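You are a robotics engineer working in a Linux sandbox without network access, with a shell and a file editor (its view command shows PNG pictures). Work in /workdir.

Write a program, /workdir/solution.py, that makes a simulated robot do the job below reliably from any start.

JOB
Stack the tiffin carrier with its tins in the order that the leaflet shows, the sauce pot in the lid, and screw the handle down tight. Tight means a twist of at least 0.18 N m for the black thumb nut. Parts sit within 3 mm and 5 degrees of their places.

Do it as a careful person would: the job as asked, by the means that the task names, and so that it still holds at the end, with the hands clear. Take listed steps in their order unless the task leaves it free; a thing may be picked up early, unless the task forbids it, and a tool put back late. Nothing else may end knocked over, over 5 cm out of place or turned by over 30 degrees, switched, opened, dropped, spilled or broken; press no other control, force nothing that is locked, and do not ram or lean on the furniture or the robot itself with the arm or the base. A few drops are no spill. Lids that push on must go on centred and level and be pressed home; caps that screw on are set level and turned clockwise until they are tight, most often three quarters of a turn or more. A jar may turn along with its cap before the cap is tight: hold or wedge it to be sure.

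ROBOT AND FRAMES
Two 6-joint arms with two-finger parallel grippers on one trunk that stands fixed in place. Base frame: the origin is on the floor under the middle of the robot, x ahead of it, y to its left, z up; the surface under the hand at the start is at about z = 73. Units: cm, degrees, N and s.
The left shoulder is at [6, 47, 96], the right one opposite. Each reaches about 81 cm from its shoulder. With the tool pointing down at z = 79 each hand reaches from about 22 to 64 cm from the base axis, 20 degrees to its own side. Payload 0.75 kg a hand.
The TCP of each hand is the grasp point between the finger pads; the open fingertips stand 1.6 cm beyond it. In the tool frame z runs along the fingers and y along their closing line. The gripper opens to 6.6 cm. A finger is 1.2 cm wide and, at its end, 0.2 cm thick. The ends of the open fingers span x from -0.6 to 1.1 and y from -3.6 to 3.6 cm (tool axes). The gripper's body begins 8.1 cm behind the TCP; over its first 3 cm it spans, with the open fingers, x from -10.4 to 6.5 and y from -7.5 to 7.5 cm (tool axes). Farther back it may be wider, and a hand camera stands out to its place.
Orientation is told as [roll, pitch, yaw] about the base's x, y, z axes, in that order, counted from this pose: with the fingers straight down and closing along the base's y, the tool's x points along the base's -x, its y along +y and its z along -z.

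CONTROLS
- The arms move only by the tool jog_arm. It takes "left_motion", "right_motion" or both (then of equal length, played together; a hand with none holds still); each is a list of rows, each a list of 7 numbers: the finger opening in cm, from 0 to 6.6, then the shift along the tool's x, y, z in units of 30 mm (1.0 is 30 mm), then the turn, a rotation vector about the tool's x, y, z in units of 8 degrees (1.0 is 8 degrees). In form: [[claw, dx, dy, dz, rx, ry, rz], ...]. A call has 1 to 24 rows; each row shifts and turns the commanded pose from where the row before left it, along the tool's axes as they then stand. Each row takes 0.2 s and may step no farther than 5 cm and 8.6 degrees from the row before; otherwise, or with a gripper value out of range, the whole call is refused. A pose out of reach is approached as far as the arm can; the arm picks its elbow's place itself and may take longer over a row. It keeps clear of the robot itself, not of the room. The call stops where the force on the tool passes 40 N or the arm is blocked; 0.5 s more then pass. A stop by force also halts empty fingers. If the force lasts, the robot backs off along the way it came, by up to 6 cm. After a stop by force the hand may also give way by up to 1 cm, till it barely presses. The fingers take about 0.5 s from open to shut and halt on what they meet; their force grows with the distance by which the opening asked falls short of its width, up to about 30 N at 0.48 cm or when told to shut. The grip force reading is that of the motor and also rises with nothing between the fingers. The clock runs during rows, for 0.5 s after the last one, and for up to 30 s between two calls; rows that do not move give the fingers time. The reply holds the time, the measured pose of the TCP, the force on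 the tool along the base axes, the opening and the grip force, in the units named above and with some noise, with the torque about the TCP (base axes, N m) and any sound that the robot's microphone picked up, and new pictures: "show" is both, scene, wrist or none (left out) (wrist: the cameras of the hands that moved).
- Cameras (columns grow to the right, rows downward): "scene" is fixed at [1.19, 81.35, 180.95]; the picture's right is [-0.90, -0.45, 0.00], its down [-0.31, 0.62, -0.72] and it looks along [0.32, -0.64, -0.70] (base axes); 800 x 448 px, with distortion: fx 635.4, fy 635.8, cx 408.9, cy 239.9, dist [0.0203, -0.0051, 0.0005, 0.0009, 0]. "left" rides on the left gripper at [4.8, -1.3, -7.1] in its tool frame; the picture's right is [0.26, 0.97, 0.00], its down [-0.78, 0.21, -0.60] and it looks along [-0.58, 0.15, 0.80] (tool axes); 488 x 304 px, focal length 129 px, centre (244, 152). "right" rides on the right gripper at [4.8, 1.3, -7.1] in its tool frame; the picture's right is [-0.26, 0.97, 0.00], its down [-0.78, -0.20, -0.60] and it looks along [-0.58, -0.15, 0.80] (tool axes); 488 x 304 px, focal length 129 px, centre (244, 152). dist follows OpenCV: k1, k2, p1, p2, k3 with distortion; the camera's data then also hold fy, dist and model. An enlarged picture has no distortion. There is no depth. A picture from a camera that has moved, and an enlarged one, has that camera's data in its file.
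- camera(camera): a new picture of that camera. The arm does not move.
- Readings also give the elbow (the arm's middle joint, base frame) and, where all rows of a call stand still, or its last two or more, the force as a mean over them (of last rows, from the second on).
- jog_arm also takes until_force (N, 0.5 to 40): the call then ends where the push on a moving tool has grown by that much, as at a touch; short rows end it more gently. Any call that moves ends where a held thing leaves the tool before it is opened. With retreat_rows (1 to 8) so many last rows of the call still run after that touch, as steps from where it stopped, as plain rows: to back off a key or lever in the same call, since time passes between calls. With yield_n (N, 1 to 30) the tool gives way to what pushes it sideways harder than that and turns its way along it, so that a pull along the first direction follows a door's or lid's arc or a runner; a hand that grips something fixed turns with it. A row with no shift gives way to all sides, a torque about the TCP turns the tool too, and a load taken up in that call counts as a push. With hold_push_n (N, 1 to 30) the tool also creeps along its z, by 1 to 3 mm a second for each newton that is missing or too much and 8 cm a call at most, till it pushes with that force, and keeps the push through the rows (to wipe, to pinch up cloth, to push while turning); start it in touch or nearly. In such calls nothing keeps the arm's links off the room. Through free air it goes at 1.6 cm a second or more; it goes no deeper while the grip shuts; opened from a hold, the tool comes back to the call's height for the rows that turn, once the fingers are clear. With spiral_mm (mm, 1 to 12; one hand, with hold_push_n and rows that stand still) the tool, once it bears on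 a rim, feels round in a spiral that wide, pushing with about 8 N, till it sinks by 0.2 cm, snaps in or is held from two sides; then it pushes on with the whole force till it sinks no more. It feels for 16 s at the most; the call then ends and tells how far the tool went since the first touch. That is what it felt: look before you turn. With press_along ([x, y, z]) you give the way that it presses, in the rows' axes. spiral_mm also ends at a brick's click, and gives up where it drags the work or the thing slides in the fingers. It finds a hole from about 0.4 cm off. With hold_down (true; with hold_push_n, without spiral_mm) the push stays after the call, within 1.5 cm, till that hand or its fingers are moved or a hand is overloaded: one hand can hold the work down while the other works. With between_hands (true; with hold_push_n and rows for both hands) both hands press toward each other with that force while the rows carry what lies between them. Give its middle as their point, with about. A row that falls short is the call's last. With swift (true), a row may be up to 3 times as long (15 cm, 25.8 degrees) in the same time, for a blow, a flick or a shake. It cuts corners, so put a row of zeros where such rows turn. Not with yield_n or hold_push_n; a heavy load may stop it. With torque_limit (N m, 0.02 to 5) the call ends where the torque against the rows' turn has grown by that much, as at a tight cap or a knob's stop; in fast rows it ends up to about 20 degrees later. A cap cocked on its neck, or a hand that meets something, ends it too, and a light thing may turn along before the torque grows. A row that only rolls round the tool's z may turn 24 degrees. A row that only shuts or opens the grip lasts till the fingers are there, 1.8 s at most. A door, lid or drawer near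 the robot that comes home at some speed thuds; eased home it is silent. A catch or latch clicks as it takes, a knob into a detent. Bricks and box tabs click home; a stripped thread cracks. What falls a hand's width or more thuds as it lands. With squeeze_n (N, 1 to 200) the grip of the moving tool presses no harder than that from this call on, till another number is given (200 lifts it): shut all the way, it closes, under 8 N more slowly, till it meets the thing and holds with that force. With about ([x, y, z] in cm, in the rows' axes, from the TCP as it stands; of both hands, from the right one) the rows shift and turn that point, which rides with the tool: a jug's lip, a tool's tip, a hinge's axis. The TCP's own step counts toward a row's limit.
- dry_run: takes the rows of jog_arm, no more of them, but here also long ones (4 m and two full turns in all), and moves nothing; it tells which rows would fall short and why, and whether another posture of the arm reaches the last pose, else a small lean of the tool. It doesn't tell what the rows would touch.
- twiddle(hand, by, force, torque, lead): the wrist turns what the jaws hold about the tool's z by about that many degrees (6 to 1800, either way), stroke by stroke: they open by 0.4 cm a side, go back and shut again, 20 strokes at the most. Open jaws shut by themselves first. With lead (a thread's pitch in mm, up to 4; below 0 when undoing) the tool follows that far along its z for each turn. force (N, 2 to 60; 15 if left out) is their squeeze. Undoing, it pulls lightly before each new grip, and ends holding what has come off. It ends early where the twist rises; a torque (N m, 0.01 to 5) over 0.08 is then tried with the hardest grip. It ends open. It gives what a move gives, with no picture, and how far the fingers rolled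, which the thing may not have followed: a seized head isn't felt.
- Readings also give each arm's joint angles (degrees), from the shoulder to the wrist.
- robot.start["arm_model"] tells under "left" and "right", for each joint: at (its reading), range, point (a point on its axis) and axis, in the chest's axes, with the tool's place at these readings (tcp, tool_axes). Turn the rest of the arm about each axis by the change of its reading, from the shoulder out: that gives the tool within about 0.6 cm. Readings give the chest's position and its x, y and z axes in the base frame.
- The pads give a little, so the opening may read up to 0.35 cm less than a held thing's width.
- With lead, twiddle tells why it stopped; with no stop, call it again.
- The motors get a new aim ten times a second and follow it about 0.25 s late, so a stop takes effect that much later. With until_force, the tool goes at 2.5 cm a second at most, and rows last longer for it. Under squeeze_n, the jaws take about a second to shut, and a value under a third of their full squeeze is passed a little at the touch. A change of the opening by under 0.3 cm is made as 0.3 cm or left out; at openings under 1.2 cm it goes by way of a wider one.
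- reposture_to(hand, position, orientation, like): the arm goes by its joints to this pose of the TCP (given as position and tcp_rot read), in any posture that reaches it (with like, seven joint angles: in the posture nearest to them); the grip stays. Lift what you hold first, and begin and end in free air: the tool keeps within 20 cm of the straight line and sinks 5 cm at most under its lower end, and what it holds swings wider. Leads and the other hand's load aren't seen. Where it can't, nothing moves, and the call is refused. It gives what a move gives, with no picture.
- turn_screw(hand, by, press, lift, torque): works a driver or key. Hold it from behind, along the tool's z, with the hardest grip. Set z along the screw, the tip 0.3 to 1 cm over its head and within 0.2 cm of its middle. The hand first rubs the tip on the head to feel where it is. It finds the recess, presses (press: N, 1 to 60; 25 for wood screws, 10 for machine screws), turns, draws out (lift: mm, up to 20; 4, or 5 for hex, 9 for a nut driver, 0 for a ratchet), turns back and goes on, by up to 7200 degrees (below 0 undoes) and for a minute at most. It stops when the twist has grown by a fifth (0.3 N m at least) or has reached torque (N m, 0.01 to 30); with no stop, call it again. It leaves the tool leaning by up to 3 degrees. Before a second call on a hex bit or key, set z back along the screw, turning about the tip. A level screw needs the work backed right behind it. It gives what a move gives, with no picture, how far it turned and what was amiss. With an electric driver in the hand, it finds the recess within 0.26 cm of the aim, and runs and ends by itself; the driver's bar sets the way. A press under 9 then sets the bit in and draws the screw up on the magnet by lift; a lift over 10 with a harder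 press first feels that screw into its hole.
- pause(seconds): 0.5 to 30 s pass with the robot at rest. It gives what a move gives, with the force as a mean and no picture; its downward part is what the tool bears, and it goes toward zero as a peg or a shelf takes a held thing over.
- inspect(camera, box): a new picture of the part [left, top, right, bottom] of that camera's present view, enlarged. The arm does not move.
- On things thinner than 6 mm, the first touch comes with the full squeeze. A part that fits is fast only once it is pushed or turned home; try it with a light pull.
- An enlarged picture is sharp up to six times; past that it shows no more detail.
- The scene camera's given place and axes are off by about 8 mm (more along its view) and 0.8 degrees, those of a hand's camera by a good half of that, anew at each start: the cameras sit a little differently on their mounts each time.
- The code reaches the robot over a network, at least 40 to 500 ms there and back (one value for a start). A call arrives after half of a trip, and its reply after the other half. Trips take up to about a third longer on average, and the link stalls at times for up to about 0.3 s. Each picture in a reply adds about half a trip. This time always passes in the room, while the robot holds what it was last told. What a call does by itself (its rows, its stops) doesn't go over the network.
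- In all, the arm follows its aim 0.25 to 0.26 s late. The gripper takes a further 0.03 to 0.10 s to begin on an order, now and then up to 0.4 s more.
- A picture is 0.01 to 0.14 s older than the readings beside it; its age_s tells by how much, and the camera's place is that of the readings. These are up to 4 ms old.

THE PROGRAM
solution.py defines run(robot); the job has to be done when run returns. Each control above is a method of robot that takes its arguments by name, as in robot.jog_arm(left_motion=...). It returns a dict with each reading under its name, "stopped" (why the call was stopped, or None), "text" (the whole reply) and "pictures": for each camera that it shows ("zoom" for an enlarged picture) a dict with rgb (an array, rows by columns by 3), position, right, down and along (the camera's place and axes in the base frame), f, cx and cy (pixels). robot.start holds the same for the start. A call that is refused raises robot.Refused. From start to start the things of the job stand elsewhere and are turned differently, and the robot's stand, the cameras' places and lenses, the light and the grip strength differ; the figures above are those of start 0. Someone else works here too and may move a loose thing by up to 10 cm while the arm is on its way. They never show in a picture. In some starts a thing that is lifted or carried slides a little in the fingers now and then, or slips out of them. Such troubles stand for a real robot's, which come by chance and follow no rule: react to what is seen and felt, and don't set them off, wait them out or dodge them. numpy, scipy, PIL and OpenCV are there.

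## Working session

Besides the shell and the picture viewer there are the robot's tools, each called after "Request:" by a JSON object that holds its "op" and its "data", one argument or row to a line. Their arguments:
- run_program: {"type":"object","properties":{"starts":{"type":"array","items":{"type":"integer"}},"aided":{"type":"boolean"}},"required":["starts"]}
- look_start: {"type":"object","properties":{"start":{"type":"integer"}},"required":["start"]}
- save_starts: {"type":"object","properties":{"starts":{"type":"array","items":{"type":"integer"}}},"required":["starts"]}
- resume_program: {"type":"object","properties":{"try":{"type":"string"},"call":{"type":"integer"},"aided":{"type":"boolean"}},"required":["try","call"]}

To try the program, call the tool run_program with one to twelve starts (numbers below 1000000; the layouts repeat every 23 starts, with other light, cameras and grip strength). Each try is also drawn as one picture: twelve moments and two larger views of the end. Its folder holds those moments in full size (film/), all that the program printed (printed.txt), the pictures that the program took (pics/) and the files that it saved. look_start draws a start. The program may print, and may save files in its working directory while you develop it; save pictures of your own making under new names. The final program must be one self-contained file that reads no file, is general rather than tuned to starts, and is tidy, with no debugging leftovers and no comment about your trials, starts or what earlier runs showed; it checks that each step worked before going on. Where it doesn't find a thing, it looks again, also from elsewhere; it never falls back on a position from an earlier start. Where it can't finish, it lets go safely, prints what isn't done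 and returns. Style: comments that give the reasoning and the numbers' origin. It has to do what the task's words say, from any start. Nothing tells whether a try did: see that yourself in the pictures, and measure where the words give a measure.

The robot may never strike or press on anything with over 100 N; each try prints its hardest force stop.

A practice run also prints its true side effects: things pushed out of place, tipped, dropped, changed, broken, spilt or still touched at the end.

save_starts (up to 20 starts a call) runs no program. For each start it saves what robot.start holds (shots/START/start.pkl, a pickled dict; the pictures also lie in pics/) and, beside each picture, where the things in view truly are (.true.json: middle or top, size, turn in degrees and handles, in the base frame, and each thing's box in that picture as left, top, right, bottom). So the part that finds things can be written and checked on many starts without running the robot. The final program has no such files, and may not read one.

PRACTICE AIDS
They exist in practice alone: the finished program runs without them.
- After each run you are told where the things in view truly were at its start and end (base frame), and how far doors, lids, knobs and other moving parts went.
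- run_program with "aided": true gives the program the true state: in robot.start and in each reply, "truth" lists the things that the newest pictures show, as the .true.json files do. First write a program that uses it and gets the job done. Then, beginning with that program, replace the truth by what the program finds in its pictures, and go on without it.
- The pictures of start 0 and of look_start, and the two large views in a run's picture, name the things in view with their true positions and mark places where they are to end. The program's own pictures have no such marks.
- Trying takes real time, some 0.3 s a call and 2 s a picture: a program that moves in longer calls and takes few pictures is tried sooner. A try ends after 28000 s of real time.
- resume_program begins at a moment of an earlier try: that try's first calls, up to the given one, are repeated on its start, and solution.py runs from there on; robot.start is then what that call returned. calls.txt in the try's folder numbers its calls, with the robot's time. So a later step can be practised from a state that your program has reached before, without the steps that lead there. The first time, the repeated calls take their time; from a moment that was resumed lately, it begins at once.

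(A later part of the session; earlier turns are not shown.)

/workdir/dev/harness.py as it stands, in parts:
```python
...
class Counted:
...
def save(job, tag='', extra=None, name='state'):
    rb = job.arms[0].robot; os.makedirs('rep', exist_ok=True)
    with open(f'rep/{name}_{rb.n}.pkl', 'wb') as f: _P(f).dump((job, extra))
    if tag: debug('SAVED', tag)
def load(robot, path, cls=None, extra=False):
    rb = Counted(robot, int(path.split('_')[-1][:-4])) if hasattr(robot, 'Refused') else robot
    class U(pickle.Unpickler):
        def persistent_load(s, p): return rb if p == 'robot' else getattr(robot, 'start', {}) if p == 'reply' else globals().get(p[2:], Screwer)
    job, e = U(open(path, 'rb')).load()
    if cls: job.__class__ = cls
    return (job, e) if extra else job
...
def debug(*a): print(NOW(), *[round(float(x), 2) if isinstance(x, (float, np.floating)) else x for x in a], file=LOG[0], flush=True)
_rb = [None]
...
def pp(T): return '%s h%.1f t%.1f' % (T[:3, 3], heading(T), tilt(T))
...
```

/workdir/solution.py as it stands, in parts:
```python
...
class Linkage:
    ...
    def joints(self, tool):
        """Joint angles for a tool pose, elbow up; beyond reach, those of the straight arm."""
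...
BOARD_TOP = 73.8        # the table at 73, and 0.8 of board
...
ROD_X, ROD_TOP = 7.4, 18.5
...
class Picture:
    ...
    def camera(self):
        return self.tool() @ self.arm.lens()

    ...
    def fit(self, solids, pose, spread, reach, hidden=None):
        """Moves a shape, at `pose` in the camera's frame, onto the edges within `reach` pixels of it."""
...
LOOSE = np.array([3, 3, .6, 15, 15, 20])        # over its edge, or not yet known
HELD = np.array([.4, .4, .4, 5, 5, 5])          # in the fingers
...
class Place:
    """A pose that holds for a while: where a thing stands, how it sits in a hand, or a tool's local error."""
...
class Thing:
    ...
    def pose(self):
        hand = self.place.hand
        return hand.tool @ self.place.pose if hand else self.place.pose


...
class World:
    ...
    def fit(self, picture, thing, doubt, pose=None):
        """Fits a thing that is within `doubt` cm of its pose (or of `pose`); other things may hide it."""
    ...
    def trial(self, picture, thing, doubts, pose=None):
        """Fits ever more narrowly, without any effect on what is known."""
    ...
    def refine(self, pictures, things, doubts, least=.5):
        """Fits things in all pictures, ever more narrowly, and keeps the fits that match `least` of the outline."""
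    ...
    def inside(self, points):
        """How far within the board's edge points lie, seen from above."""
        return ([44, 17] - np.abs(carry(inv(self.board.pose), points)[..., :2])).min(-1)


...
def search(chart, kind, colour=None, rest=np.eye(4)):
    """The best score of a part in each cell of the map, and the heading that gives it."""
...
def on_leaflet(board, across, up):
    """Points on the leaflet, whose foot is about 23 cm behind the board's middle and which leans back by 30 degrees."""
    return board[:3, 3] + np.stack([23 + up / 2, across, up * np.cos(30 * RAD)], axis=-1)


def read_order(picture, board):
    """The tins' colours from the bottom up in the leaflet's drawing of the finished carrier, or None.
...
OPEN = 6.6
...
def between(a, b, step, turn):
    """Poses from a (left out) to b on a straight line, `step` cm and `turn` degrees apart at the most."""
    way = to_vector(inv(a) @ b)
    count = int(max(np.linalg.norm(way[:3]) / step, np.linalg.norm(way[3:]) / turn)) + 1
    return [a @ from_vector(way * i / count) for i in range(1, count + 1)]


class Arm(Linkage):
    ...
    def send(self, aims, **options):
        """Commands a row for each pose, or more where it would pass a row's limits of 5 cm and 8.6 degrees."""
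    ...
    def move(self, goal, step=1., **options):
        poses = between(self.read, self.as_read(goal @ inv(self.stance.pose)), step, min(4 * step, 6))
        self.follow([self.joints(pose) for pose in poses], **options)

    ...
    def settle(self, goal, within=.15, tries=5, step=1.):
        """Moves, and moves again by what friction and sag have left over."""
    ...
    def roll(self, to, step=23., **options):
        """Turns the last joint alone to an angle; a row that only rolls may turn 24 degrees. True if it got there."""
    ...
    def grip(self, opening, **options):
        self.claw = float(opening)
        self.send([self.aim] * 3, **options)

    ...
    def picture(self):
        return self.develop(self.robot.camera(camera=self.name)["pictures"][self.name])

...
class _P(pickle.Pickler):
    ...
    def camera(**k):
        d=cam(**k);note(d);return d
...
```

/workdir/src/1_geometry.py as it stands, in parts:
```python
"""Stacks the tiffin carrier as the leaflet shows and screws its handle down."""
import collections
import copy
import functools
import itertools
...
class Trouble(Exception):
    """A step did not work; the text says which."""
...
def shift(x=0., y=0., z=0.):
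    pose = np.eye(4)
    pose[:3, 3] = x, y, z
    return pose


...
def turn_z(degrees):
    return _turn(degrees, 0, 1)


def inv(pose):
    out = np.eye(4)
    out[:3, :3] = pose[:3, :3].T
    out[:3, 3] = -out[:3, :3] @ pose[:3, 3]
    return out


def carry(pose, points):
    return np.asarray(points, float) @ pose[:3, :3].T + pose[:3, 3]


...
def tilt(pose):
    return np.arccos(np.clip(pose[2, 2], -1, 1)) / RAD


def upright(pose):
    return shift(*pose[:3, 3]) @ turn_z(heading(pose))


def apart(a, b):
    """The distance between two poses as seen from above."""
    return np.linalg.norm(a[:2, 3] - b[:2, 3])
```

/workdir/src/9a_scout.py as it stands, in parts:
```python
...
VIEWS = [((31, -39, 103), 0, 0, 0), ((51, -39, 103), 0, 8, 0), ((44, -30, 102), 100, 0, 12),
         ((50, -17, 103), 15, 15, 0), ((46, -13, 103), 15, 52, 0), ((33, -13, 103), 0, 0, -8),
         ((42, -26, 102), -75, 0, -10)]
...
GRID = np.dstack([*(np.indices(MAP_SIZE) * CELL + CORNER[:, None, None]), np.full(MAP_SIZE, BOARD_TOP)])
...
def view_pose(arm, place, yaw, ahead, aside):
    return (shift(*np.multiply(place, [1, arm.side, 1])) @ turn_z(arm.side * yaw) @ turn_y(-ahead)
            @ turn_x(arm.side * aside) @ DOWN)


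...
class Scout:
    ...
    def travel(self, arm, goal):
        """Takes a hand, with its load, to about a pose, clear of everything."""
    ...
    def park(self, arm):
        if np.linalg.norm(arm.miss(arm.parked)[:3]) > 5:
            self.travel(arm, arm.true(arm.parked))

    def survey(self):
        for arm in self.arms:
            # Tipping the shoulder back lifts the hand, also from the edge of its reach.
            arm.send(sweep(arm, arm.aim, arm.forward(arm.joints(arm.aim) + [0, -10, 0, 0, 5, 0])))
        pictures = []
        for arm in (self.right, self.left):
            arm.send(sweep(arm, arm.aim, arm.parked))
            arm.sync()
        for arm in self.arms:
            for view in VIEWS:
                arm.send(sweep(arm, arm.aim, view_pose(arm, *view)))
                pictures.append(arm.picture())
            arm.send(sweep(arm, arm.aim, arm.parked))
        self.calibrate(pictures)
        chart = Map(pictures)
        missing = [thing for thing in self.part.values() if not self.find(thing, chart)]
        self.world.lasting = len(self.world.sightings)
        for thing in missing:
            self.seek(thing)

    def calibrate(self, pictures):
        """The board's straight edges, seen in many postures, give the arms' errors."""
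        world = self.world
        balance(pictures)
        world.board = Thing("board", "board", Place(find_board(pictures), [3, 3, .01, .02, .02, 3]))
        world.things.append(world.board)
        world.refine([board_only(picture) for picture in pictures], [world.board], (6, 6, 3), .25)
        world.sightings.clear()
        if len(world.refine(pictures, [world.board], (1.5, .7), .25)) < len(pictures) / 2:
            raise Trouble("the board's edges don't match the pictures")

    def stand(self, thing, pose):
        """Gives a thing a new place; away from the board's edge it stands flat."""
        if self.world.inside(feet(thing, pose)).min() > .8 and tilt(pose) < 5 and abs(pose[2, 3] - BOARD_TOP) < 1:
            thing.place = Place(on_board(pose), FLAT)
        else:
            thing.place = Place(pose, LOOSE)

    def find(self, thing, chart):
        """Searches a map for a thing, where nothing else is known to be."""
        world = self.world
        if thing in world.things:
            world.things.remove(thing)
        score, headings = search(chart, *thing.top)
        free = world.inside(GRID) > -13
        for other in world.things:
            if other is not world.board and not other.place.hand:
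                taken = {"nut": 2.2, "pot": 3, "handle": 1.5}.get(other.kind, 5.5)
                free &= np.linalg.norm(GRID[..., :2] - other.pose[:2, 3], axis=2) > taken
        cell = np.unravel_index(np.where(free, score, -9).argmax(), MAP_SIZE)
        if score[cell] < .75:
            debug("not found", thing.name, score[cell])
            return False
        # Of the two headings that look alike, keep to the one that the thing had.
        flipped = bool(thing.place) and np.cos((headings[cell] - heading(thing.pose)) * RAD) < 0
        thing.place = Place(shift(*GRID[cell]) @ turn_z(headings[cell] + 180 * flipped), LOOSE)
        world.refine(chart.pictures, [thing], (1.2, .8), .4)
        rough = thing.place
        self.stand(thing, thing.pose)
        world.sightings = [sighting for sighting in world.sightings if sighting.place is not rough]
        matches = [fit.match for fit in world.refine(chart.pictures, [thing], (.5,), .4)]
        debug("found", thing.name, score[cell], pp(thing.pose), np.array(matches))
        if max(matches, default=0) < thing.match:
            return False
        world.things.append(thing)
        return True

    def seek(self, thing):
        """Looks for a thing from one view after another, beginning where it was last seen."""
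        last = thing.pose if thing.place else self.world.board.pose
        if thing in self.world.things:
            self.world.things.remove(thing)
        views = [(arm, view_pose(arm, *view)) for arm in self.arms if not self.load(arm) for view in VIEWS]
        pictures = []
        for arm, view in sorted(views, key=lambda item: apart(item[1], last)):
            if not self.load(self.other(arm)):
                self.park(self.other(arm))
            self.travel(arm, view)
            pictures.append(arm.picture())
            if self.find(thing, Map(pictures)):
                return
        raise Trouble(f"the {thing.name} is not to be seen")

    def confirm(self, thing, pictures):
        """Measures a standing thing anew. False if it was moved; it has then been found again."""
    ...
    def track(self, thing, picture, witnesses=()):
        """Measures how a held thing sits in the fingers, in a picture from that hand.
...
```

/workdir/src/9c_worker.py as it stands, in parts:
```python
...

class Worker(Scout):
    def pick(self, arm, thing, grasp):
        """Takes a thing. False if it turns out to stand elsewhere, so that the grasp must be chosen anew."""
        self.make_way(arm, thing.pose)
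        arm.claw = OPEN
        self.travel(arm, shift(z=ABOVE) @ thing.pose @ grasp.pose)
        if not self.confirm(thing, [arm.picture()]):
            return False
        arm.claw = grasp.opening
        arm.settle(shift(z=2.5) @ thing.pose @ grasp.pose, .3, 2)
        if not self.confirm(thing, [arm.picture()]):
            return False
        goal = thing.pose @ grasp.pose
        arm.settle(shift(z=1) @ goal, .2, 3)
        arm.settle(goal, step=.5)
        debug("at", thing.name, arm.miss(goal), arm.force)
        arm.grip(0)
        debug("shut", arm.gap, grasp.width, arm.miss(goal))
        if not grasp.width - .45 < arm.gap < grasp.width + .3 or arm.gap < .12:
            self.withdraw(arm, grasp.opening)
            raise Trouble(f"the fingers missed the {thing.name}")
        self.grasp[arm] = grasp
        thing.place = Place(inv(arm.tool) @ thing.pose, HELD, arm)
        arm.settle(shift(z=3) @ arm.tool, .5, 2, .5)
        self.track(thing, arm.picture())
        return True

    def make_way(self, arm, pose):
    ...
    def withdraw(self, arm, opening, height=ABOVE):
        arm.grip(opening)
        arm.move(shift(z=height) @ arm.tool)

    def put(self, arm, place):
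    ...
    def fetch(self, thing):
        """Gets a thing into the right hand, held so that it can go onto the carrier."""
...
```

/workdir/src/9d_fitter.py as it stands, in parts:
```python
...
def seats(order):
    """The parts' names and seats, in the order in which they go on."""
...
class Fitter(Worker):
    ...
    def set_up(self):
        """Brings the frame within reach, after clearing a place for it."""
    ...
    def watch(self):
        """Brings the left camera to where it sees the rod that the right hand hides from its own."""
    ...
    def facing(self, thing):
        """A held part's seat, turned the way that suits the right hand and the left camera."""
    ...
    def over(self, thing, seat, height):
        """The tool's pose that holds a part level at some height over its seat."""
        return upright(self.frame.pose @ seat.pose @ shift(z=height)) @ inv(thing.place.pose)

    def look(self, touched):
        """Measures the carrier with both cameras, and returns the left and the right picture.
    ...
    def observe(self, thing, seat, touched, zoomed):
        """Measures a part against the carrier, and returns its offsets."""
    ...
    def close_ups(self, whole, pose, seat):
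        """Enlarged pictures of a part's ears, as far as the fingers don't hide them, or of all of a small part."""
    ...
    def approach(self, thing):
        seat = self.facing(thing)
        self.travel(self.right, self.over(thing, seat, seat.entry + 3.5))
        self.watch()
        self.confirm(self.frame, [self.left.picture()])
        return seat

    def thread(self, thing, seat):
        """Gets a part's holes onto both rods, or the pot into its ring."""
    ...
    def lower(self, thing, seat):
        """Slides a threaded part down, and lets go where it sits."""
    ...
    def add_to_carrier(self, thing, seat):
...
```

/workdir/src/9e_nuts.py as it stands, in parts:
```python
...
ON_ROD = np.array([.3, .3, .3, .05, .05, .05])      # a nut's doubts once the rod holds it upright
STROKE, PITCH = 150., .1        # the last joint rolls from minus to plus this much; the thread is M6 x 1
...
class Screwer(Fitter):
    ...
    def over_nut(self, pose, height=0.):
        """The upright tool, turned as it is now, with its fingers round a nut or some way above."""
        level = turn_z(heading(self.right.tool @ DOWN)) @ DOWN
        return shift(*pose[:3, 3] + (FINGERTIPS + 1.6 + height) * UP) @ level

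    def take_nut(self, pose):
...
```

```bash
cd /workdir && cat src/9d_fitter.py src/9e_nuts.py; cat dev/harness.py dev/util.py dev/r1.py dev/r2.py dev/mk.sh
```

```text
# ---------------------------------------------------------------------------
# Fitting the parts. The right hand does it; the left one's camera watches from the side.
# ---------------------------------------------------------------------------

# pose: where a part ends, in the frame's axes. leads: its points that have to find their way in,
# which are its holes' lower ends or the middle of its underside. entry: how far above its end they do.
Seat = collections.namedtuple("Seat", "pose leads entry")
BASE_HEIGHT = .8


def seats(order):
    """The parts' names and seats, in the order in which they go on."""
    def on_rods(z, hole):
        return Seat(shift(z=z), RODS + hole * UP, ROD_TOP - z - hole)

    lid, middle = BASE_HEIGHT + 4 * TIN_HEIGHT, np.zeros((1, 3))
    handle, nuts = lid + .8, lid + 1.2      # on the lid's ears, and on the handle's
    plan = {f"{colour} tin": on_rods(BASE_HEIGHT + i * TIN_HEIGHT, 2.28) for i, colour in enumerate(order)}
    plan |= {"lid": on_rods(lid, .13), "pot": Seat(shift(z=lid + .35), middle, 1.2), "handle": on_rods(handle, 0)}
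    return plan | {f"nut {i + 1}": Seat(shift(x, 0, nuts), middle, ROD_TOP - nuts) for i, x in enumerate(RODS[:, 0])}


SHOVED = np.array([.5, .5, .1, 2, 2, 3])        # the carrier's doubts while a part bears on its rods
WATCH = 37      # degrees between the line of the rods and the left camera's view, away from the right arm
FULL_CARRIER = (Cylinder(5.6, 0, 15), Block((-8.5, 8.5), (-1.1, 1.1), (0, ROD_TOP)))


def camera_at(arm, eye, target):
    """The tool's pose that puts its camera at `eye`, with `target` 22 degrees off its axis, away from the fingers."""
    along = (target - eye) / np.linalg.norm(target - eye)
    down = UP - along * along[2]        # the camera hangs below the hand, so its picture is upside down
    down /= np.linalg.norm(down)
    pose = shift(*eye)
    pose[:3, :3] = np.c_[np.cross(down, along), down, along]
    return pose @ turn_x(-22) @ inv(arm.mount)


def crowds(thing, pose, carrier):
    """Whether a thing at `pose` is too near the carrier for a hand to get at it.

    The hand's body is 6.5 cm deep on its slimmest side; a tin can be taken by its far wall.
    """
    x, y, _ = carry(inv(carrier) @ pose, skin(thing.solids)).T
    gap = min(np.hypot(x, y).min() - 5.6, np.hypot((np.abs(x) - ROD_X).clip(0), y).min() - 1.1)
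    return gap < (1.8 if thing.kind == "tin" else 6.5)


class Fitter(Worker):
    def __init__(self, robot):
        super().__init__(robot)
        self.grasp, self.seat = {}, {}

    def loose(self):
        return [thing for thing in self.world.things if thing not in (self.frame, self.world.board)]

    def in_reach(self, pose):
        """With the tool upright over a rod, the right arm is all but straight at 55 cm."""
        spans = reach(self.right, carry(pose, RODS))
        return spans.max() < 55 and spans.min() > 36 and np.ptp(spans) < 7 and tilt(pose) < 2

    def work_places(self):
        """Places for the frame where the right hand gets at both rods, the least crowded first."""
        arm = self.right
        points = spots(self.world, 6.5, 1.)
        points = points[np.abs(reach(arm, points) - 46) < 5.5]
        places = [shift(*point) @ turn_z(np.arctan2(*(point - arm.shoulder)[1::-1]) / RAD + 80) for point in points]

        def cost(place):
            # At y = -16 the left camera gets near enough, and the strip that both hands reach stays free.
            return (10 * sum(crowds(thing, thing.pose, place) for thing in self.loose())
                    + .2 * apart(place, self.frame.pose) + max(abs(place[1, 3] + 16), 2) ** 2 / 4)

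        return [place @ turn_z(angle) for place in sorted(places, key=cost)[:40] for angle in (0, 180)]

    def set_up(self):
        """Brings the frame within reach, after clearing a place for it."""
        arm, frame = self.right, self.frame
        for _ in range(8):
            if self.in_reach(frame.pose):
                return
            room = Room(self.world, frame)
            picks = ranked(arm, frame, frame.pose, room)
            plan = next(((grasp, place) for place in self.work_places() for _, grasp in picks
                         if min(arm.ease(shift(z=z) @ place @ grasp.pose) for z in (0, ABOVE)) > 5
                         and abs(arm.joints(place @ grasp.pose)[5] - arm.joints(frame.pose @ grasp.pose)[5]) < 90), None)
            if not plan:
                raise Trouble("the frame is out of reach")
            grasp, place = plan
            debug("work place", pp(place), grasp.cost)
            then = Room(self.world, *self.world.things, added=[(FULL_CARRIER, place)])
            blockers = [thing for thing in self.loose() if crowds(thing, thing.pose, place) or (
                apart(thing.pose, place) < 20 and not any(ranked(a, thing, thing.pose, then) for a in self.arms))]
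            if blockers:
                self.clear(blockers[0], place)
            elif self.pick(arm, frame, grasp):
                self.put(arm, place)
        raise Trouble("the frame could not be brought within reach")

    def clear(self, thing, carrier):
        """Moves a thing away from the carrier's place, if possible to where it can be taken for fitting."""
        def wanted(place, room):
            if not crowds(thing, place, carrier):
                return best_merit(self.right, thing, place, room, True) or -3

        if not self.relocate(thing, wanted, [(FULL_CARRIER, carrier)]):
            raise Trouble(f"the {thing.name} can't be moved out of the way")

    def watch(self):
        """Brings the left camera to where it sees the rod that the right hand hides from its own."""
        arm, top = self.left, carry(self.frame.pose, [0, 0, ROD_TOP])
        line = heading(self.frame.pose) % 180
        views = [camera_at(arm, top + carry(turn_z(line - aside) @ turn_y(-above), [27, 0, 0]), top - 5 * UP)
                 for aside in (WATCH, WATCH + 10, WATCH - 10) for above in (15, 25)]
        view = next((view for view in views if arm.ease(view) > 5), None)
        if view is None:
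            raise Trouble("the left camera can't be brought to the carrier")
        if np.linalg.norm(arm.miss(view)[:3]) > 4:
            arm.claw = OPEN
            self.travel(arm, view)

    def facing(self, thing):
        """A held part's seat, turned the way that suits the right hand and the left camera."""
        seat = self.seat[thing.name]

        def worth(angle):
            tool = self.frame.pose @ seat.pose @ turn_z(angle) @ shift(z=seat.entry) @ inv(thing.place.pose)
            # The fingers should be beside a round part as the left camera sees it, not before it.
            hiding = abs(tool[:3, 1] @ carry(turn_z(heading(self.frame.pose) - WATCH), [1, 0, 0]))
            roll = self.right.joints(tool)[5]
            return min(self.right.ease(tool), 30) - 10 * hiding - abs(roll + 30) / 30

        angle = max(range(0, 360, 180 if len(seat.leads) == 2 else 10), key=worth)
        return seat._replace(pose=seat.pose @ turn_z(angle))

    def offsets(self, thing, seat):
        """Where a part's leads are, counted from where they end."""
        return carry(inv(self.frame.pose @ seat.pose) @ thing.pose, seat.leads) - seat.leads

    def over(self, thing, seat, height):
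        """The tool's pose that holds a part level at some height over its seat."""
        return upright(self.frame.pose @ seat.pose @ shift(z=height)) @ inv(thing.place.pose)

    def look(self, touched):
        """Measures the carrier with both cameras, and returns the left and the right picture.

        The cameras and the carrier get new places: it is the one thing against the other that counts here.
        """
        for arm in self.arms:
            arm.stance = Place(arm.stance.pose, BENT, guess=shift())
        self.frame.place = Place(self.frame.pose, SHOVED if touched else FLAT, guess=on_board(self.frame.pose))
        pictures = [arm.picture() for arm in self.arms]
        if len(self.world.refine(pictures, [self.frame], (.6, .3), .4)) < 2:
            raise Lost(self.frame)
        return pictures

    def observe(self, thing, seat, touched, zoomed):
        """Measures a part against the carrier, and returns its offsets."""
        world, frame = self.world, self.frame
        side, own = pictures = self.look(touched)
        zooms = self.close_ups(side, thing.pose, seat)
        if thing.place.hand:
            self.track(thing, own, zooms)
        fits = world.refine(pictures, [thing], (.6, .3), .4)
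        debug("whole", np.array([fit.match for fit in fits]), pp(frame.pose), (self.offsets(thing, seat) - seat.entry * UP).ravel() * 10)
        if zoomed:
            fits = world.refine(zooms + self.close_ups(own, thing.pose, seat), [frame, thing], (.2, .1), .3)
            debug("zooms", np.array([fit.match for fit in fits]), pp(frame.pose), (self.offsets(thing, seat) - seat.entry * UP).ravel() * 10, tilt(thing.pose))
        return self.offsets(thing, seat)

    def close_ups(self, whole, pose, seat):
        """Enlarged pictures of a part's ears, as far as the fingers don't hide them, or of all of a small part."""
        if len(seat.leads) == 1:
            targets = [(carry(pose, [0, 0, 1.2]), 3.4)]
        else:
            targets = [(ear, 2.5) for ear in carry(pose, seat.leads)
                       if whole.shows(carry(inv(whole.camera()), [ear]))[0]]
        return [zoom for target in targets if (zoom := whole.arm.zoom(whole, *target))]

    def line_up(self, thing, seat):
        """Brings a held part's leads to 7 mm over their entries. A hole is 0.7 mm wider all round than a rod."""
        arm = self.right
        arm.settle(self.over(thing, seat, seat.entry + 1.5), .3, 3)
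        self.observe(thing, seat, touched=False, zoomed=False)
        arm.settle(self.over(thing, seat, seat.entry + .7), .2)
        self.observe(thing, seat, touched=False, zoomed=True)
        worst = arm.trim(self.over(thing, seat, seat.entry + .7), carry(thing.place.pose, seat.leads), .035)
        debug("trimmed", worst, (self.offsets(thing, seat) - seat.entry * UP).ravel() * 10)

    def approach(self, thing):
        seat = self.facing(thing)
        self.travel(self.right, self.over(thing, seat, seat.entry + 3.5))
        self.watch()
        self.confirm(self.frame, [self.left.picture()])
        return seat

    def thread(self, thing, seat):
        """Gets a part's holes onto both rods, or the pot into its ring."""
        arm = self.right
        for _ in range(5):
            self.line_up(thing, seat)
            # The shoulder alone lowers the hand by a centimetre; the other joints stick where they are.
            arm.nudge([0, 1.3, 0, 0, 0, 0])
            height = self.offsets(thing, seat)[:, 2].min()
            debug("plunged", (self.offsets(thing, seat) - seat.entry * UP).ravel() * 10)
            if thing.kind == "nut":     # a turn there and back helps it off the tip's shoulder
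                roll = arm.joints(arm.aim)[5]
                arm.roll(min(roll + 70, STROKE), 13)
                arm.roll(roll, 13)
                height = self.offsets(thing, seat)[:, 2].min()
            arm.move(shift(z=max(seat.entry - 1.2, .3) - height) @ arm.tool, .3)
            offsets = self.observe(thing, seat, touched=True, zoomed=True)
            if offsets[:, 2].max() < seat.entry - .45 and np.abs(offsets[:, :2]).max() < .3:
                return
            arm.move(shift(z=seat.entry + 1 - offsets[:, 2].min()) @ arm.tool, .5)
        raise Trouble(f"the {thing.name} would not go on")

    def lower(self, thing, seat):
        """Slides a threaded part down, and lets go where it sits."""
        arm = self.right
        self.frame.place = Place(on_board(self.frame.pose), FLAT)
        for height in np.arange(.7, self.offsets(thing, seat)[:, 2].min() - .5, 2.)[::-1]:
            arm.move(self.over(thing, seat, height), .4)
        if seat.entry > 4:
            self.observe(thing, seat, touched=True, zoomed=False)
        arm.settle(self.over(thing, seat, -.05), .15, 2, .3)
        debug("seated", self.offsets(thing, seat).ravel() * 10, arm.force)
        thing.place = Place(thing.pose, HELD)
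        arm.grip(self.grasp[arm].opening)
        arm.move(shift(z=3) @ arm.tool, .5)
        offsets = self.observe(thing, seat, touched=False, zoomed=True)
        debug("released", offsets.ravel() * 10, tilt(thing.pose))
        self.add_to_carrier(thing, seat)

    def add_to_carrier(self, thing, seat):
        self.world.things.remove(thing)
        self.frame.solids += tuple(solid.moved(*seat.pose[[0, 2], 3]) for solid in thing.solids)
        self.frame.match = .55      # the parts have play on the rods, which the carrier's one shape leaves out
        if thing.kind in ("tin", "lid"):
            self.frame.top = *thing.top[:2], seat.pose


# ---------------------------------------------------------------------------
# Screwing the handle down. The lid rocks on the top tin's rim, so a nut that is
# tightened alone tips it: both are first run down till they touch, then tightened.
# ---------------------------------------------------------------------------

ON_ROD = np.array([.3, .3, .3, .05, .05, .05])      # a nut's doubts once the rod holds it upright
STROKE, PITCH = 150., .1        # the last joint rolls from minus to plus this much; the thread is M6 x 1
FINGERTIPS = .95    # above a nut's underside: on its body, and 1 cm clear of the handle's grip all round
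SLACK = .05     # a nut stops this far above the handle until the other one is there too
SNUG = .15      # N m: well over the 0.05 that a free nut takes
TIGHT = .3          # N m: the 0.18 asked for, 0.05 of friction in the wrist, and a margin


class Screwer(Fitter):
    def gauge(self, nut, seat):
        """How far a nut on its rod is above the handle."""
        world = self.world
        side, own = self.look(touched=False)
        zooms = self.close_ups(side, nut.pose, seat)
        poses = [self.frame.pose @ seat.pose @ shift(z=height) for height in np.arange(-.1, seat.entry, .15)]
        fits = [(fit.match, pose) for pose in poses for zoom in zooms
                if (fit := world.trial(zoom, nut, (.12,), pose))]
        match, pose = max(fits, key=lambda item: item[0], default=(0, None))
        if match < .55:
            raise Lost(nut)
        nut.place = Place(pose, ON_ROD)
        fits = world.refine(zooms + self.close_ups(own, pose, seat), [self.frame, nut], (.2, .1), .3)
        debug("gauge", match, np.array([fit.match for fit in fits]), pp(self.frame.pose), self.offsets(nut, seat)[0] * 10)
        return self.offsets(nut, seat)[0, 2]

    def over_nut(self, pose, height=0.):
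        """The upright tool, turned as it is now, with its fingers round a nut or some way above."""
        level = turn_z(heading(self.right.tool @ DOWN)) @ DOWN
        return shift(*pose[:3, 3] + (FINGERTIPS + 1.6 + height) * UP) @ level

    def take_nut(self, pose):
        arm, goal = self.right, self.over_nut(pose)
        arm.claw = 3.8
        arm.settle(shift(z=1.5) @ goal, .2, 3)
        arm.settle(goal, .12, 3, .5)
        arm.trim(goal, [[0, 0, 1.]], .05, 4)
        debug("take nut", arm.miss(goal), arm.force)
        arm.grip(0)
        if not 2.2 < arm.gap < 2.9:
            raise Trouble("the fingers missed a nut on its rod")

    def wind_back(self):
        """Open fingers would catch on the handle's grip, so they rise above it first."""
        self.withdraw(self.right, 3.4, 3)
        self.right.roll(-STROKE)

    def run_down(self, nut, seat):
        """Turns a threaded nut till it is just short of the handle. It slides freely to about 7 mm above it."""
        arm = self.right
        arm.move(self.over(nut, seat, .8), .4)
        nut.place = Place(upright(nut.pose), ON_ROD)
        for _ in range(int(seat.entry / PITCH * 180 / STROKE)):
            self.wind_back()
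            height = self.gauge(nut, seat)
            if height < 1.6 * SLACK:
                self.add_to_carrier(nut, seat)
                return
            self.take_nut(nut.pose)
            arm.roll(min(360 * (height - SLACK) / PITCH - STROKE, STROKE), 13, torque_limit=SNUG)
            debug("stroke", arm.reply["stopped"], arm.joints(arm.read)[5], arm.reply["right_ft_torque"], arm.force)
        raise Trouble(f"{nut.name} does not run down its rod")

    def tighten(self, seat):
        """Turns a nut that is near the handle till the wrist bears the full twist. Returns that twist."""
        arm = self.right
        arm.claw = 3.8
        self.travel(arm, self.over_nut(self.frame.pose @ seat.pose, 3.5))
        self.watch()
        for _ in range(8):
            self.wind_back()
            zooms = [zoom for whole in self.look(False) for zoom in self.close_ups(whole, self.frame.pose @ seat.pose, seat)]
            self.world.refine(zooms, [self.frame], (.2, .1), .3)
            debug("tighten", pp(self.frame.pose))
            self.take_nut(self.frame.pose @ seat.pose)
            # Short strokes, in case that the carrier turns along; then small steps, to read the twist at rest.
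            if all(arm.roll(to - STROKE, 2.1, torque_limit=SNUG) for to in (48, 96, 144)):
                debug("free", arm.reply["right_ft_torque"])
                continue
            debug("stopped at", arm.joints(arm.read)[5], arm.reply["right_ft_torque"], arm.reply["text"][:200])
            for _ in range(25):
                arm.send([arm.aim @ turn_z(1.5)] * 4)
                twist = arm.reply["right_ft_torque"][2]
                debug("twist", twist, arm.joints(arm.read)[5], arm.joints(arm.aim)[5], arm.force, arm.reply.get("sound"))
                if twist >= TIGHT:
                    arm.send([arm.aim @ turn_z(-2)])
                    self.withdraw(arm, 3.4, 4)
                    return twist
        raise Trouble("a nut does not come tight")
import pickle, time, sys, os, glob, traceback
np.set_printoptions(precision=2, suppress=True, linewidth=200, legacy="1.25")
class Counted:
    def __init__(s, robot, n=0): s.r, s.n, s.start, s.Refused, s.last = robot, n, robot.start, robot.Refused, robot.start
    def __getattr__(s, k):
        f = getattr(s.r, k)
        def call(**a):
            s.last = f(**a); s.n += 1
            if k in ('camera', 'inspect'):
                os.makedirs('rep', exist_ok=True)
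                for name, p in s.last['pictures'].items():
                    cv2.imwrite('rep/%04d_%s.png' % (s.n, name), p['rgb'][:, :, ::-1]); pickle.dump({q: v for q, v in p.items() if q != 'rgb'}, open('rep/%04d_%s.pkl' % (s.n, name), 'wb'))
            else: open('moves.txt', 'a').write('%d %s %s\n' % (s.n, k, s.last['text'].replace('\n', ' | ')))
            return s.last
        return call
class _P(pickle.Pickler):
    def persistent_id(s, o):
        if isinstance(o, Counted): return 'robot'
        if isinstance(o, type) and o.__name__ in globals() and globals()[o.__name__] is o and o.__module__ == Counted.__module__: return 'c:' + o.__name__
        if isinstance(o, dict) and 'pictures' in o: return 'reply'
        if o is Grasp: return 'c:Grasp'
def save(job, tag='', extra=None, name='state'):
    rb = job.arms[0].robot; os.makedirs('rep', exist_ok=True)
    with open(f'rep/{name}_{rb.n}.pkl', 'wb') as f: _P(f).dump((job, extra))
    if tag: debug('SAVED', tag)
def load(robot, path, cls=None, extra=False):
    rb = Counted(robot, int(path.split('_')[-1][:-4])) if hasattr(robot, 'Refused') else robot
    class U(pickle.Unpickler):
        def persistent_load(s, p): return rb if p == 'robot' else getattr(robot, 'start', {}) if p == 'reply' else globals().get(p[2:], Screwer)
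    job, e = U(open(path, 'rb')).load()
    if cls: job.__class__ = cls
    return (job, e) if extra else job
def resume(robot, run, n, cls=None): return load(robot, glob.glob(f'/workdir/runs/{run}*/rep/state_{n}.pkl')[0], cls)
LOG = [None]
def debug(*a): print(NOW(), *[round(float(x), 2) if isinstance(x, (float, np.floating)) else x for x in a], file=LOG[0], flush=True)
_rb = [None]
def NOW(): return '[%s]' % (_rb[0].n if _rb[0] else '')
_init = Counted.__init__
def _i2(s, *a): _init(s, *a); _rb[0] = s
Counted.__init__ = _i2
def pp(T): return '%s h%.1f t%.1f' % (T[:3, 3], heading(T), tilt(T))
#ONLINE
LOG[0] = open('log.txt', 'a')
def _wrap(cls, name):
    f = getattr(cls, name)
    def g(self, *a, **k):
        save(self, '', (a, k), name)
        return f(self, *a, **k)
    setattr(cls, name, g)
for _n in ("observe", "pick", "gauge", "examine", "seek"):
    for _c in (Scout, Worker, Fitter, Screwer):
        if _n in _c.__dict__: _wrap(_c, _n)
def reshape(job):
    for t in job.part.values():
        if t is not job.frame: t.solids=tuple(SHAPES[t.kind])
    job.frame.solids=tuple(SHAPES['frame'])+tuple(s.moved(*job.seat[n].pose[[0,2],3]) for n in job.seat if job.part[n] not in job.world.things for s in job.part[n].solids)
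def say(arm,tag): print(NOW(),tag,arm.reply['text'].split('\n')[:1],arm.reply['stopped'],pp(arm.tool),arm.force,arm.reply['right_ft_torque'],arm.gap,arm.joints(arm.read))
def run(robot):
    job=Fitter(Counted(robot));t0=time.time()
    job.survey();job.seat=seats(('green','red','white','yellow'));save(job,'surveyed')
    job.set_up();save(job,'set up')
    for n in list(job.seat)[:7]:
        t=job.part[n];job.fetch(t);save(job,'fetched '+n);seat=job.approach(t);job.thread(t,seat);job.lower(t,seat);save(job,'lowered '+n)
    print('real',time.time()-t0)
def run(robot):
    job=resume(robot,'025',611,Screwer);job.seat=seats(('green','red','white','yellow'));reshape(job);arm=job.right
    for t in list(job.part.values())+[job.world.board]: t.match=.7
    job.frame.match=.55
    for n in ('nut 1','nut 2'):
        t=job.part[n];job.fetch(t);save(job,'fetched');seat=job.approach(t);job.thread(t,seat);save(job,'threaded',seat);job.run_down(t,seat);save(job,'snug')
    for n in ('nut 2','nut 1','nut 2'):
        print(job.tighten(job.seat[n]));save(job,'tight')
#!/bin/bash
# mk.sh tail.py : build solution.py from src + dev harness + tail
cd /workdir; cat src/[1-9]*.py dev/harness.py $(for f in "$@"; do echo dev/$f; done) > solution.py
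```

```bash
cd /workdir && python - <<'EOF'
import re
def sub(path, old, new, count=1):
    s=open(path).read()
    assert old in s, (path, old)
    open(path,'w').write(s.replace(old,new,count))

sub('src/1_geometry.py','import collections\nimport copy','import collections\nimport contextlib\nimport copy')

# scout: keep a stale place while searching
sub('src/9a_scout.py','''        world = self.world
        if thing in world.things:
            world.things.remove(thing)
        score, headings = search(chart, *thing.top)
        free = world.inside(GRID) > -13
        for other in world.things:
            if other is not world.board and not other.place.hand:''','''        world, before = self.world, thing.place
        score, headings = search(chart, *thing.top)
        free = world.inside(GRID) > -13
        for other in world.things:
            if other not in (thing, world.board) and not other.place.hand:''')
sub('src/9a_scout.py','''        if max(matches, default=0) < thing.match:
            return False
        world.things.append(thing)
        return True
''','''        if max(matches, default=0) < thing.match:
            world.sightings = [sighting for sighting in world.sightings if sighting.place is not thing.place]
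            thing.place = before
            return False
        if thing not in world.things:
            world.things.append(thing)
        return True
''')
sub('src/9a_scout.py','''        if thing in self.world.things:
            self.world.things.remove(thing)
        views =''','''        views =''')
sub('src/9a_scout.py','''        for thing in missing:
            self.seek(thing)
''','''        for thing in missing:
            with contextlib.suppress(Trouble):      # it may show once other things have been taken away
                self.seek(thing)
''')
sub('src/9a_scout.py','''        world.things.append(world.board)
''','''        world.things, world.sightings, world.lasting = [world.board], [], None
''')
sub('src/9a_scout.py','''    def stand(self, thing, pose):''','''    def read_leaflet(self):
        for arm in (self.right, self.left):
            self.park(self.other(arm))
            self.travel(arm, view_pose(arm, *VIEWS[4]))
            zoom = arm.zoom(arm.picture(), on_leaflet(self.world.board.pose, 10, 5), 15)
            order = zoom and read_order(zoom, self.world.board.pose)
            if order:
                return order
        raise Trouble("the leaflet can't be read")

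    def stand(self, thing, pose):''')

# worker
sub('src/9c_worker.py','''        goal = thing.pose @ grasp.pose
        arm.settle(shift(z=1) @ goal, .2, 3)''','''        self.home[arm] = thing.pose
        self.close_on(arm, thing, grasp)
        arm.settle(shift(z=3) @ arm.tool, .5, 2, .5)
        self.track(thing, arm.picture())
        return True

    def close_on(self, arm, thing, grasp):
        goal = thing.pose @ grasp.pose
        arm.settle(shift(z=1) @ goal, .2, 3)''')
sub('src/9c_worker.py','''        thing.place = Place(inv(arm.tool) @ thing.pose, HELD, arm)
        arm.settle(shift(z=3) @ arm.tool, .5, 2, .5)
        self.track(thing, arm.picture())
        return True
''','''        thing.place = Place(inv(arm.tool) @ thing.pose, HELD, arm)
''')
sub('src/9c_worker.py','''or arm.gap < .12:''','''or arm.gap < EMPTY:''')
sub('src/9c_worker.py','''class Worker(Scout):
''','''EMPTY = .12     # shut fingers that read less hold nothing: the thinnest hold is a tin's wall


class Worker(Scout):
    def __init__(self, robot):
        super().__init__(robot)
        self.grasp, self.home = {}, {}      # how each hand took its load, and from where

''')
sub('src/9c_worker.py','''        self.track(thing, arm.picture())
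        goal = place''','''        with contextlib.suppress(Lost):     # what has swung far swings back as it touches down
            self.track(thing, arm.picture())
        goal = place''')
sub('src/9c_worker.py','''        arm = self.right
        for _ in range(7):''','''        arm = self.right
        if thing not in self.world.things:
            self.seek(thing)
        for _ in range(7):''')

# fitter
sub('src/9d_fitter.py','self.grasp, self.seat = {}, {}','self.seat = {}')
sub('src/9d_fitter.py','''        seat = self.facing(thing)
''','''        seat = self.seat[thing.name] = self.facing(thing)
''')
sub('src/9d_fitter.py','''        offsets = self.observe(thing, seat, touched=False, zoomed=True)
        debug("released", offsets.ravel() * 10, tilt(thing.pose))
        self.add_to_carrier(thing, seat)
''','''
    def bed(self, thing, seat):
        """Gets a part that is on the carrier to sit, a little better than the job's 3 mm and 5 degrees."""
        arm = self.right
        for _ in range(3):
            if thing.place.hand:
                self.lower(thing, seat)
            offsets = self.observe(thing, seat, touched=False, zoomed=True)
            debug("released", offsets.ravel() * 10, tilt(thing.pose))
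            if np.linalg.norm(offsets, axis=1).max() < .25 and tilt(thing.pose) < 4:
                return
            arm.claw = self.grasp[arm].opening
            arm.settle(shift(z=3) @ thing.pose @ self.grasp[arm].pose, .3, 2)
            self.close_on(arm, thing, self.grasp[arm])
            if thing.kind == "pot":     # no rods guide it, so it is lifted out and lined up anew
                self.thread(thing, seat)
        raise Trouble(f"the {thing.name} does not sit in its place")
''')

s=open('src/9e_nuts.py').read()
s=s[:s.index('    def tighten(self, seat):')]+'''    def twist(self, turn):
        """Turns the wrist a little, and reads its twist at rest."""
        self.right.send([self.right.aim @ turn_z(turn)] * 4)
        return self.right.reply["right_ft_torque"][2]

    def stroke(self, drag):
        """Turns a nut in small steps, and returns the twist reached. Single readings stray, so two make one.

        The stroke ends early where the twist stays high without rising, as when the carrier turns along.
        """
        arm, twists, best = self.right, [0.], 0.
        while arm.joints(arm.aim)[5] < STROKE and best < TIGHT and np.sum(np.greater(twists, ENOUGH)) < 8:
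            twists.append(self.twist(8 if twists[-1] < .1 else 4) - drag)
            best = max(best, np.mean(twists[-2:]))
        debug("twists", drag, np.array(twists), arm.force, arm.gap)
        self.twist(-2)      # unwinds the wrist, so that it doesn't jump as the fingers open
        return best

    def tighten(self, seat):
        """Tightens a nut that is near the handle, and returns the twist that it has borne."""
        arm, frame = self.right, self.frame
        arm.claw = 3.8
        self.travel(arm, self.over_nut(frame.pose @ seat.pose, 3.5))
        self.watch()
        self.confirm(frame, [self.left.picture()])
        for _ in range(8):
            arm.roll(-STROKE)
            drag = np.mean([self.twist(2) for _ in range(4)])       # the wrist's own friction, in the air
            zooms = [zoom for whole in self.look(False) for zoom in self.close_ups(whole, frame.pose @ seat.pose, seat)]
            self.world.refine(zooms, [frame], (.2, .1), .3)
            debug("tighten", pp(frame.pose))
            self.take_nut(frame.pose @ seat.pose)
            twist = self.stroke(drag)
            self.withdraw(arm, 3.4, 3)
            stayed = self.confirm(frame, [self.left.picture()])
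            if twist >= (TIGHT if stayed else ENOUGH):
                return twist
        raise Trouble("a nut does not come tight")
'''
s=s.replace('''TIGHT = .3          # N m: the 0.18 asked for, 0.05 of friction in the wrist, and a margin
''','''ENOUGH = .21    # N m: the 0.18 asked for, and the 0.03 by which a reading strays
TIGHT = .26     # N m: as far beyond that as the carrier stands without turning along
''')
s=s.replace('''        arm.move(self.over(nut, seat, .8), .4)
        nut.place = Place(upright(nut.pose), ON_ROD)
''','''        if nut.place.hand:
            arm.move(self.over(nut, seat, .8), .4)
            nut.place = Place(upright(nut.pose), ON_ROD)
        else:
            self.travel(arm, self.over_nut(nut.pose, 3.5))
''')
s=s.replace('''                self.add_to_carrier(nut, seat)
                return
''','''                return
''')
open('src/9e_nuts.py','w').write(s)

open('src/9f_job.py','w').write('''

# ---------------------------------------------------------------------------
# The job: its steps in order, and what is done when one of them goes wrong
# ---------------------------------------------------------------------------

class Job(Screwer):
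    def __init__(self, robot):
        super().__init__(robot)
        self.troubles = (Trouble, robot.Refused)
        self.missing = []       # things that are not where they were believed to be
        self.left_to_do = ["stacking the carrier"]

    def do(self):
        self.persist(self.survey)
        self.seat = seats(self.persist(self.read_leaflet))
        self.left_to_do = [f"fitting the {name}" for name in self.seat] + ["tightening the nuts"]
        for name in self.seat:
            self.persist(self.install, self.part[name])
            del self.left_to_do[0]
            save(self, "installed " + name)
        # Tightening one nut rocks the lid and may ease the other, so the first is tried again at the end.
        twists = {name: self.persist(self.tighten, self.seat[name]) for name in ("nut 2", "nut 1", "nut 2")}
        self.left_to_do = []
        print("The carrier is stacked; its nuts have borne", " and ".join(f"{t:.2f}" for t in twists.values()), "N m.")

    def install(self, thing):
        """Takes a part to its seat, from the table or from where it has stuck on the carrier."""
        if not self.on_carrier(thing):
            if self.frame.top[0] == "frame":    # only the bare frame is light enough to be carried by a rod
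                self.set_up()
            self.fetch(thing)
            self.thread(thing, self.approach(thing))
        seat = self.seat[thing.name]
        (self.run_down if thing.kind == "nut" else self.bed)(thing, seat)
        self.add_to_carrier(thing, seat)

    def on_carrier(self, thing):
        return (thing in self.world.things and apart(thing.pose, self.frame.pose) < ROD_X + 1
                and BOARD_TOP + .5 < thing.pose[2, 3] < BOARD_TOP + ROD_TOP + 2)

    def persist(self, step, *arguments):
        """Tries a step several times, with the hands emptied and the scene looked over in between."""
        for attempt in range(6):
            try:
                if attempt:
                    self.empty_hands()
                    self.find_missing()
                return step(*arguments)
            except self.troubles as trouble:
                print("Trouble:", trouble)
                debug("TROUBLE", traceback.format_exc())
                if isinstance(trouble, Lost) and trouble.thing not in self.missing:
                    self.missing.append(trouble.thing)
        raise Trouble("six tries at one step have failed")

    def empty_hands(self):
        """Puts back what a hand still holds; a hand that holds nothing opens and rises."""
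        for arm in self.arms:
            thing = self.load(arm)
            if thing:
                arm.grip(0)
            if thing and arm.gap > EMPTY:
                clear = BOARD_TOP + ROD_TOP + 2 - thing.pose[2, 3] if self.on_carrier(thing) else 0
                arm.move(shift(z=max(clear, 2)) @ arm.tool, .5)
                self.put(arm, self.home[arm])
                continue
            if thing:
                thing.place = Place(thing.pose, LOOSE)
                self.missing += [thing] * (thing not in self.missing)
            self.withdraw(arm, min(max(arm.gap + 1, arm.claw), OPEN), 3)

    def find_missing(self):
        for thing in sorted(self.missing, key=lambda thing: thing is not self.frame):
            if thing is self.frame or not (self.on_carrier(thing) and self.caught(thing)):
                self.seek(thing)
            self.missing.remove(thing)

    def caught(self, thing):
        """Whether the carrier has caught a part that left the hand over it; if so, the part gets its place there."""
        seat = self.seat[thing.name]
        self.watch()
        view = self.left.zoom(self.look(touched=False)[0], carry(self.frame.pose, [0, 0, 11]), 12)
        poses = [self.frame.pose @ seat.pose @ shift(z=height) for height in np.arange(0, seat.entry, .4)]
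        fits = [fit for pose in poses if view and (fit := self.world.trial(view, thing, (.4, .2), pose))]
        best = max(fits, key=lambda fit: fit.match, default=None)
        debug("caught", best and best.match)
        if best and best.match > .6:
            thing.place = Place(view.camera() @ best.found, HELD)
            return True
        return False

    def leave(self):
        """Ends with both hands empty and far from the work, as far as that can be done safely."""
        if self.left_to_do:
            with contextlib.suppress(*self.troubles):
                self.empty_hands()
            print("Not done:", ", ".join(self.left_to_do))
        for arm in self.arms[::-1]:
            with contextlib.suppress(*self.troubles):
                if self.world.things[1:]:
                    self.park(arm)


def run(robot):
    job = Job(robot)
    try:
        job.do()
    except Trouble as trouble:
        print("Giving up:", trouble)
    job.leave()
''')
open('dev/full.py','w').write('''_run = run
def run(robot):
    t0 = time.time(); rb = Counted(robot)
    _run(rb)
    print('calls', rb.n, 'real', round(time.time() - t0), 'sim', rb.last.get('time'))
''')
sub('dev/harness.py','globals().get(p[2:], Screwer)','globals().get(p[2:], Job)')
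sub('dev/harness.py',"        if o is Grasp: return 'c:Grasp'","        if o is Grasp: return 'c:Grasp'\n        if _rb[0] and o is _rb[0].Refused: return 'refused'")
sub('dev/harness.py',"return rb if p == 'robot' else","return rb if p == 'robot' else getattr(robot, 'Refused', KeyError) if p == 'refused' else")
sub('dev/harness.py',"for _c in (Scout, Worker, Fitter, Screwer):","for _c in (Scout, Worker, Fitter, Screwer, Job):")
EOF
bash dev/mk.sh util.py full.py && python -m pyflakes solution.py | head; cd dev && python lay.py | cut -c1-220 | head -60; df -h /workdir | tail -1; du -sh /workdir/runs
```

```text
0  F(52,-11) G(36,-23,85) R(56,15,4) W(58,-32,90) Y(37,0,63) L(60,31,166) P(33,26) H(55,-50,153) N(40,-36) N(42,-43)
1  F(48,-6) G(32,-31,66) R(54,14,90) W(54,-27,90) Y(36,16,16) L(52,40,108 t5) P(31,30) H(56,-46,62) N(38,-10) N(48,-38)
2  F(48,-6) G(38,-27,90) R(54,14,90) W(52,-26,77) Y(37,16,88) L(50,38,157 t8) P(32,36) H(56,-44,171) N(41,-50) N(37,-43)
3  F(58,-6) G(42,-43,97) R(64,14,90) W(64,-27,90) Y(46,14,150) L(63,35,10) P(38,38 t20) H(60,-49,1) N(47,-12) N(63,-40)
4  F(48,-6) G(36,-33,169) R(54,14,90) W(54,-27,90) Y(32,12,81) L(50,38,27 t8) P(26,32 t17) H(51,-43,0) N(42,-48) N(54,-52)
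5  F(48,-6) G(38,-27,90) R(54,14,90) W(54,-27,90) Y(33,18,98) L(52,36,23) P(38,34) H(51,-49,159) N(38,-46) N(33,-45)
6  F(42,-6) G(33,-27,90) R(48,12,87) W(48,-29,71) Y(28,6,89) L(50,33,23) P(28,30) H(42,-49,165) N(27,-40) N(40,-43)
7  F(42,-11) G(29,-33,23) R(42,10,146) W(48,-32,90) Y(26,-13,84) L(40,34,175 t7) P(34,23) H(48,-52,166) N(36,-52) N(40,-45)
8  F(48,-6) G(31,-12,68) R(54,14,90) W(50,-31,43) Y(38,14,90) L(52,37,157) P(28,9) H(37,-52,37 t4) N(26,-32 t90) N(54,-48)
9  F(48,-6) G(34,-27,86) R(54,14,90) W(44,-51,1 t8) Y(33,-1,96) L(46,35,100) P(30,29) H(51,-34,73) N(44,-30) N(31,-51 t7)
10  F(58,-6) G(48,-27,90) R(61,15,91) W(64,-27,90) Y(43,16,128) L(62,38,167 t8) P(39,32) H(58,-47,77 t4) N(68,-47) N(35,-41 t90)
11  F(42,-11) G(26,-23,77) R(49,12,85) W(48,-32,90) Y(33,9,90) L(53,32,72) P(35,26) H(52,-49,156) N(28,-50) N(24,-39)
12  F(52,-6) G(40,-30,83) R(58,14,90) W(56,-45,89) Y(40,16,8) L(53,34,116) P(33,36) H(41,-53,1 t92) N(36,-11) N(62,-21)
13  F(48,-16) G(32,-47,111) R(54,4,90) W(54,-37,90) Y(33,4,81) L(53,24,26) P(28,28 t19) H(60,-55,106) N(50,-60) N(28,-30)
14  F(48,-6) G(31,-19,96) R(54,14,90) W(54,-27,90) Y(32,11,65) L(58,37,75) P(37,27) H(57,-45,53) N(46,-48) N(40,-42)
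15  F(48,-6) G(38,-27,90) R(44,15,166) W(54,-27,90) Y(35,-4,89) L(57,36,78) P(28,23) H(28,-28,93) N(29,-44) N(42,-49)
16  F(48,-6) G(38,-28,0) R(54,14,90) W(54,-27,90) Y(32,7,71) L(53,35,131) P(32,28) H(53,-44,4) N(32,-38) N(47,-52 t90)
17  F(42,-11) G(33,-32,90) R(48,9,90) W(48,-32,90) Y(33,9,90) L(38,29,149) P(23,4) H(28,-47,160) N(21,-35 t90) N(34,-57)
18  F(48,-6) G(31,-23,105) R(54,14,90) W(52,-27,24) Y(33,13,131) L(57,36,109) P(30,34) H(51,-43,0) N(56,-49) N(29,-43)
19  F(48,-11) G(31,-26,62) R(54,9,90) W(54,-32,90) Y(35,10,94) L(49,33,129 t6) P(35,31) H(40,-56,113 t4) N(30,-46) N(53,-55)
20  F(52,-6) G(43,-27,90) R(58,15,105) W(58,-27,90) Y(43,14,90) L(55,39,58 t6) P(39,30) H(32,-46,77 t4) N(49,-48) N(56,-50)
21  F(48,-6) G(32,-19,101) R(54,14,90) W(56,-44,131) Y(38,14,90) L(46,35,154) P(31,39 t18) H(35,-45,8) N(32,-38) N(35,-54 t180)
22  F(48,-6) G(33,-31,88) R(54,14,90) W(54,-27,90) Y(33,11,104) L(51,34,86) P(30,36) H(49,-43,19) N(45,-52) N(51,-52)
/dev/vda        252G  2.2G   79G   3% /
655M	/workdir/runs
python3.13: No module named pyflakes
```

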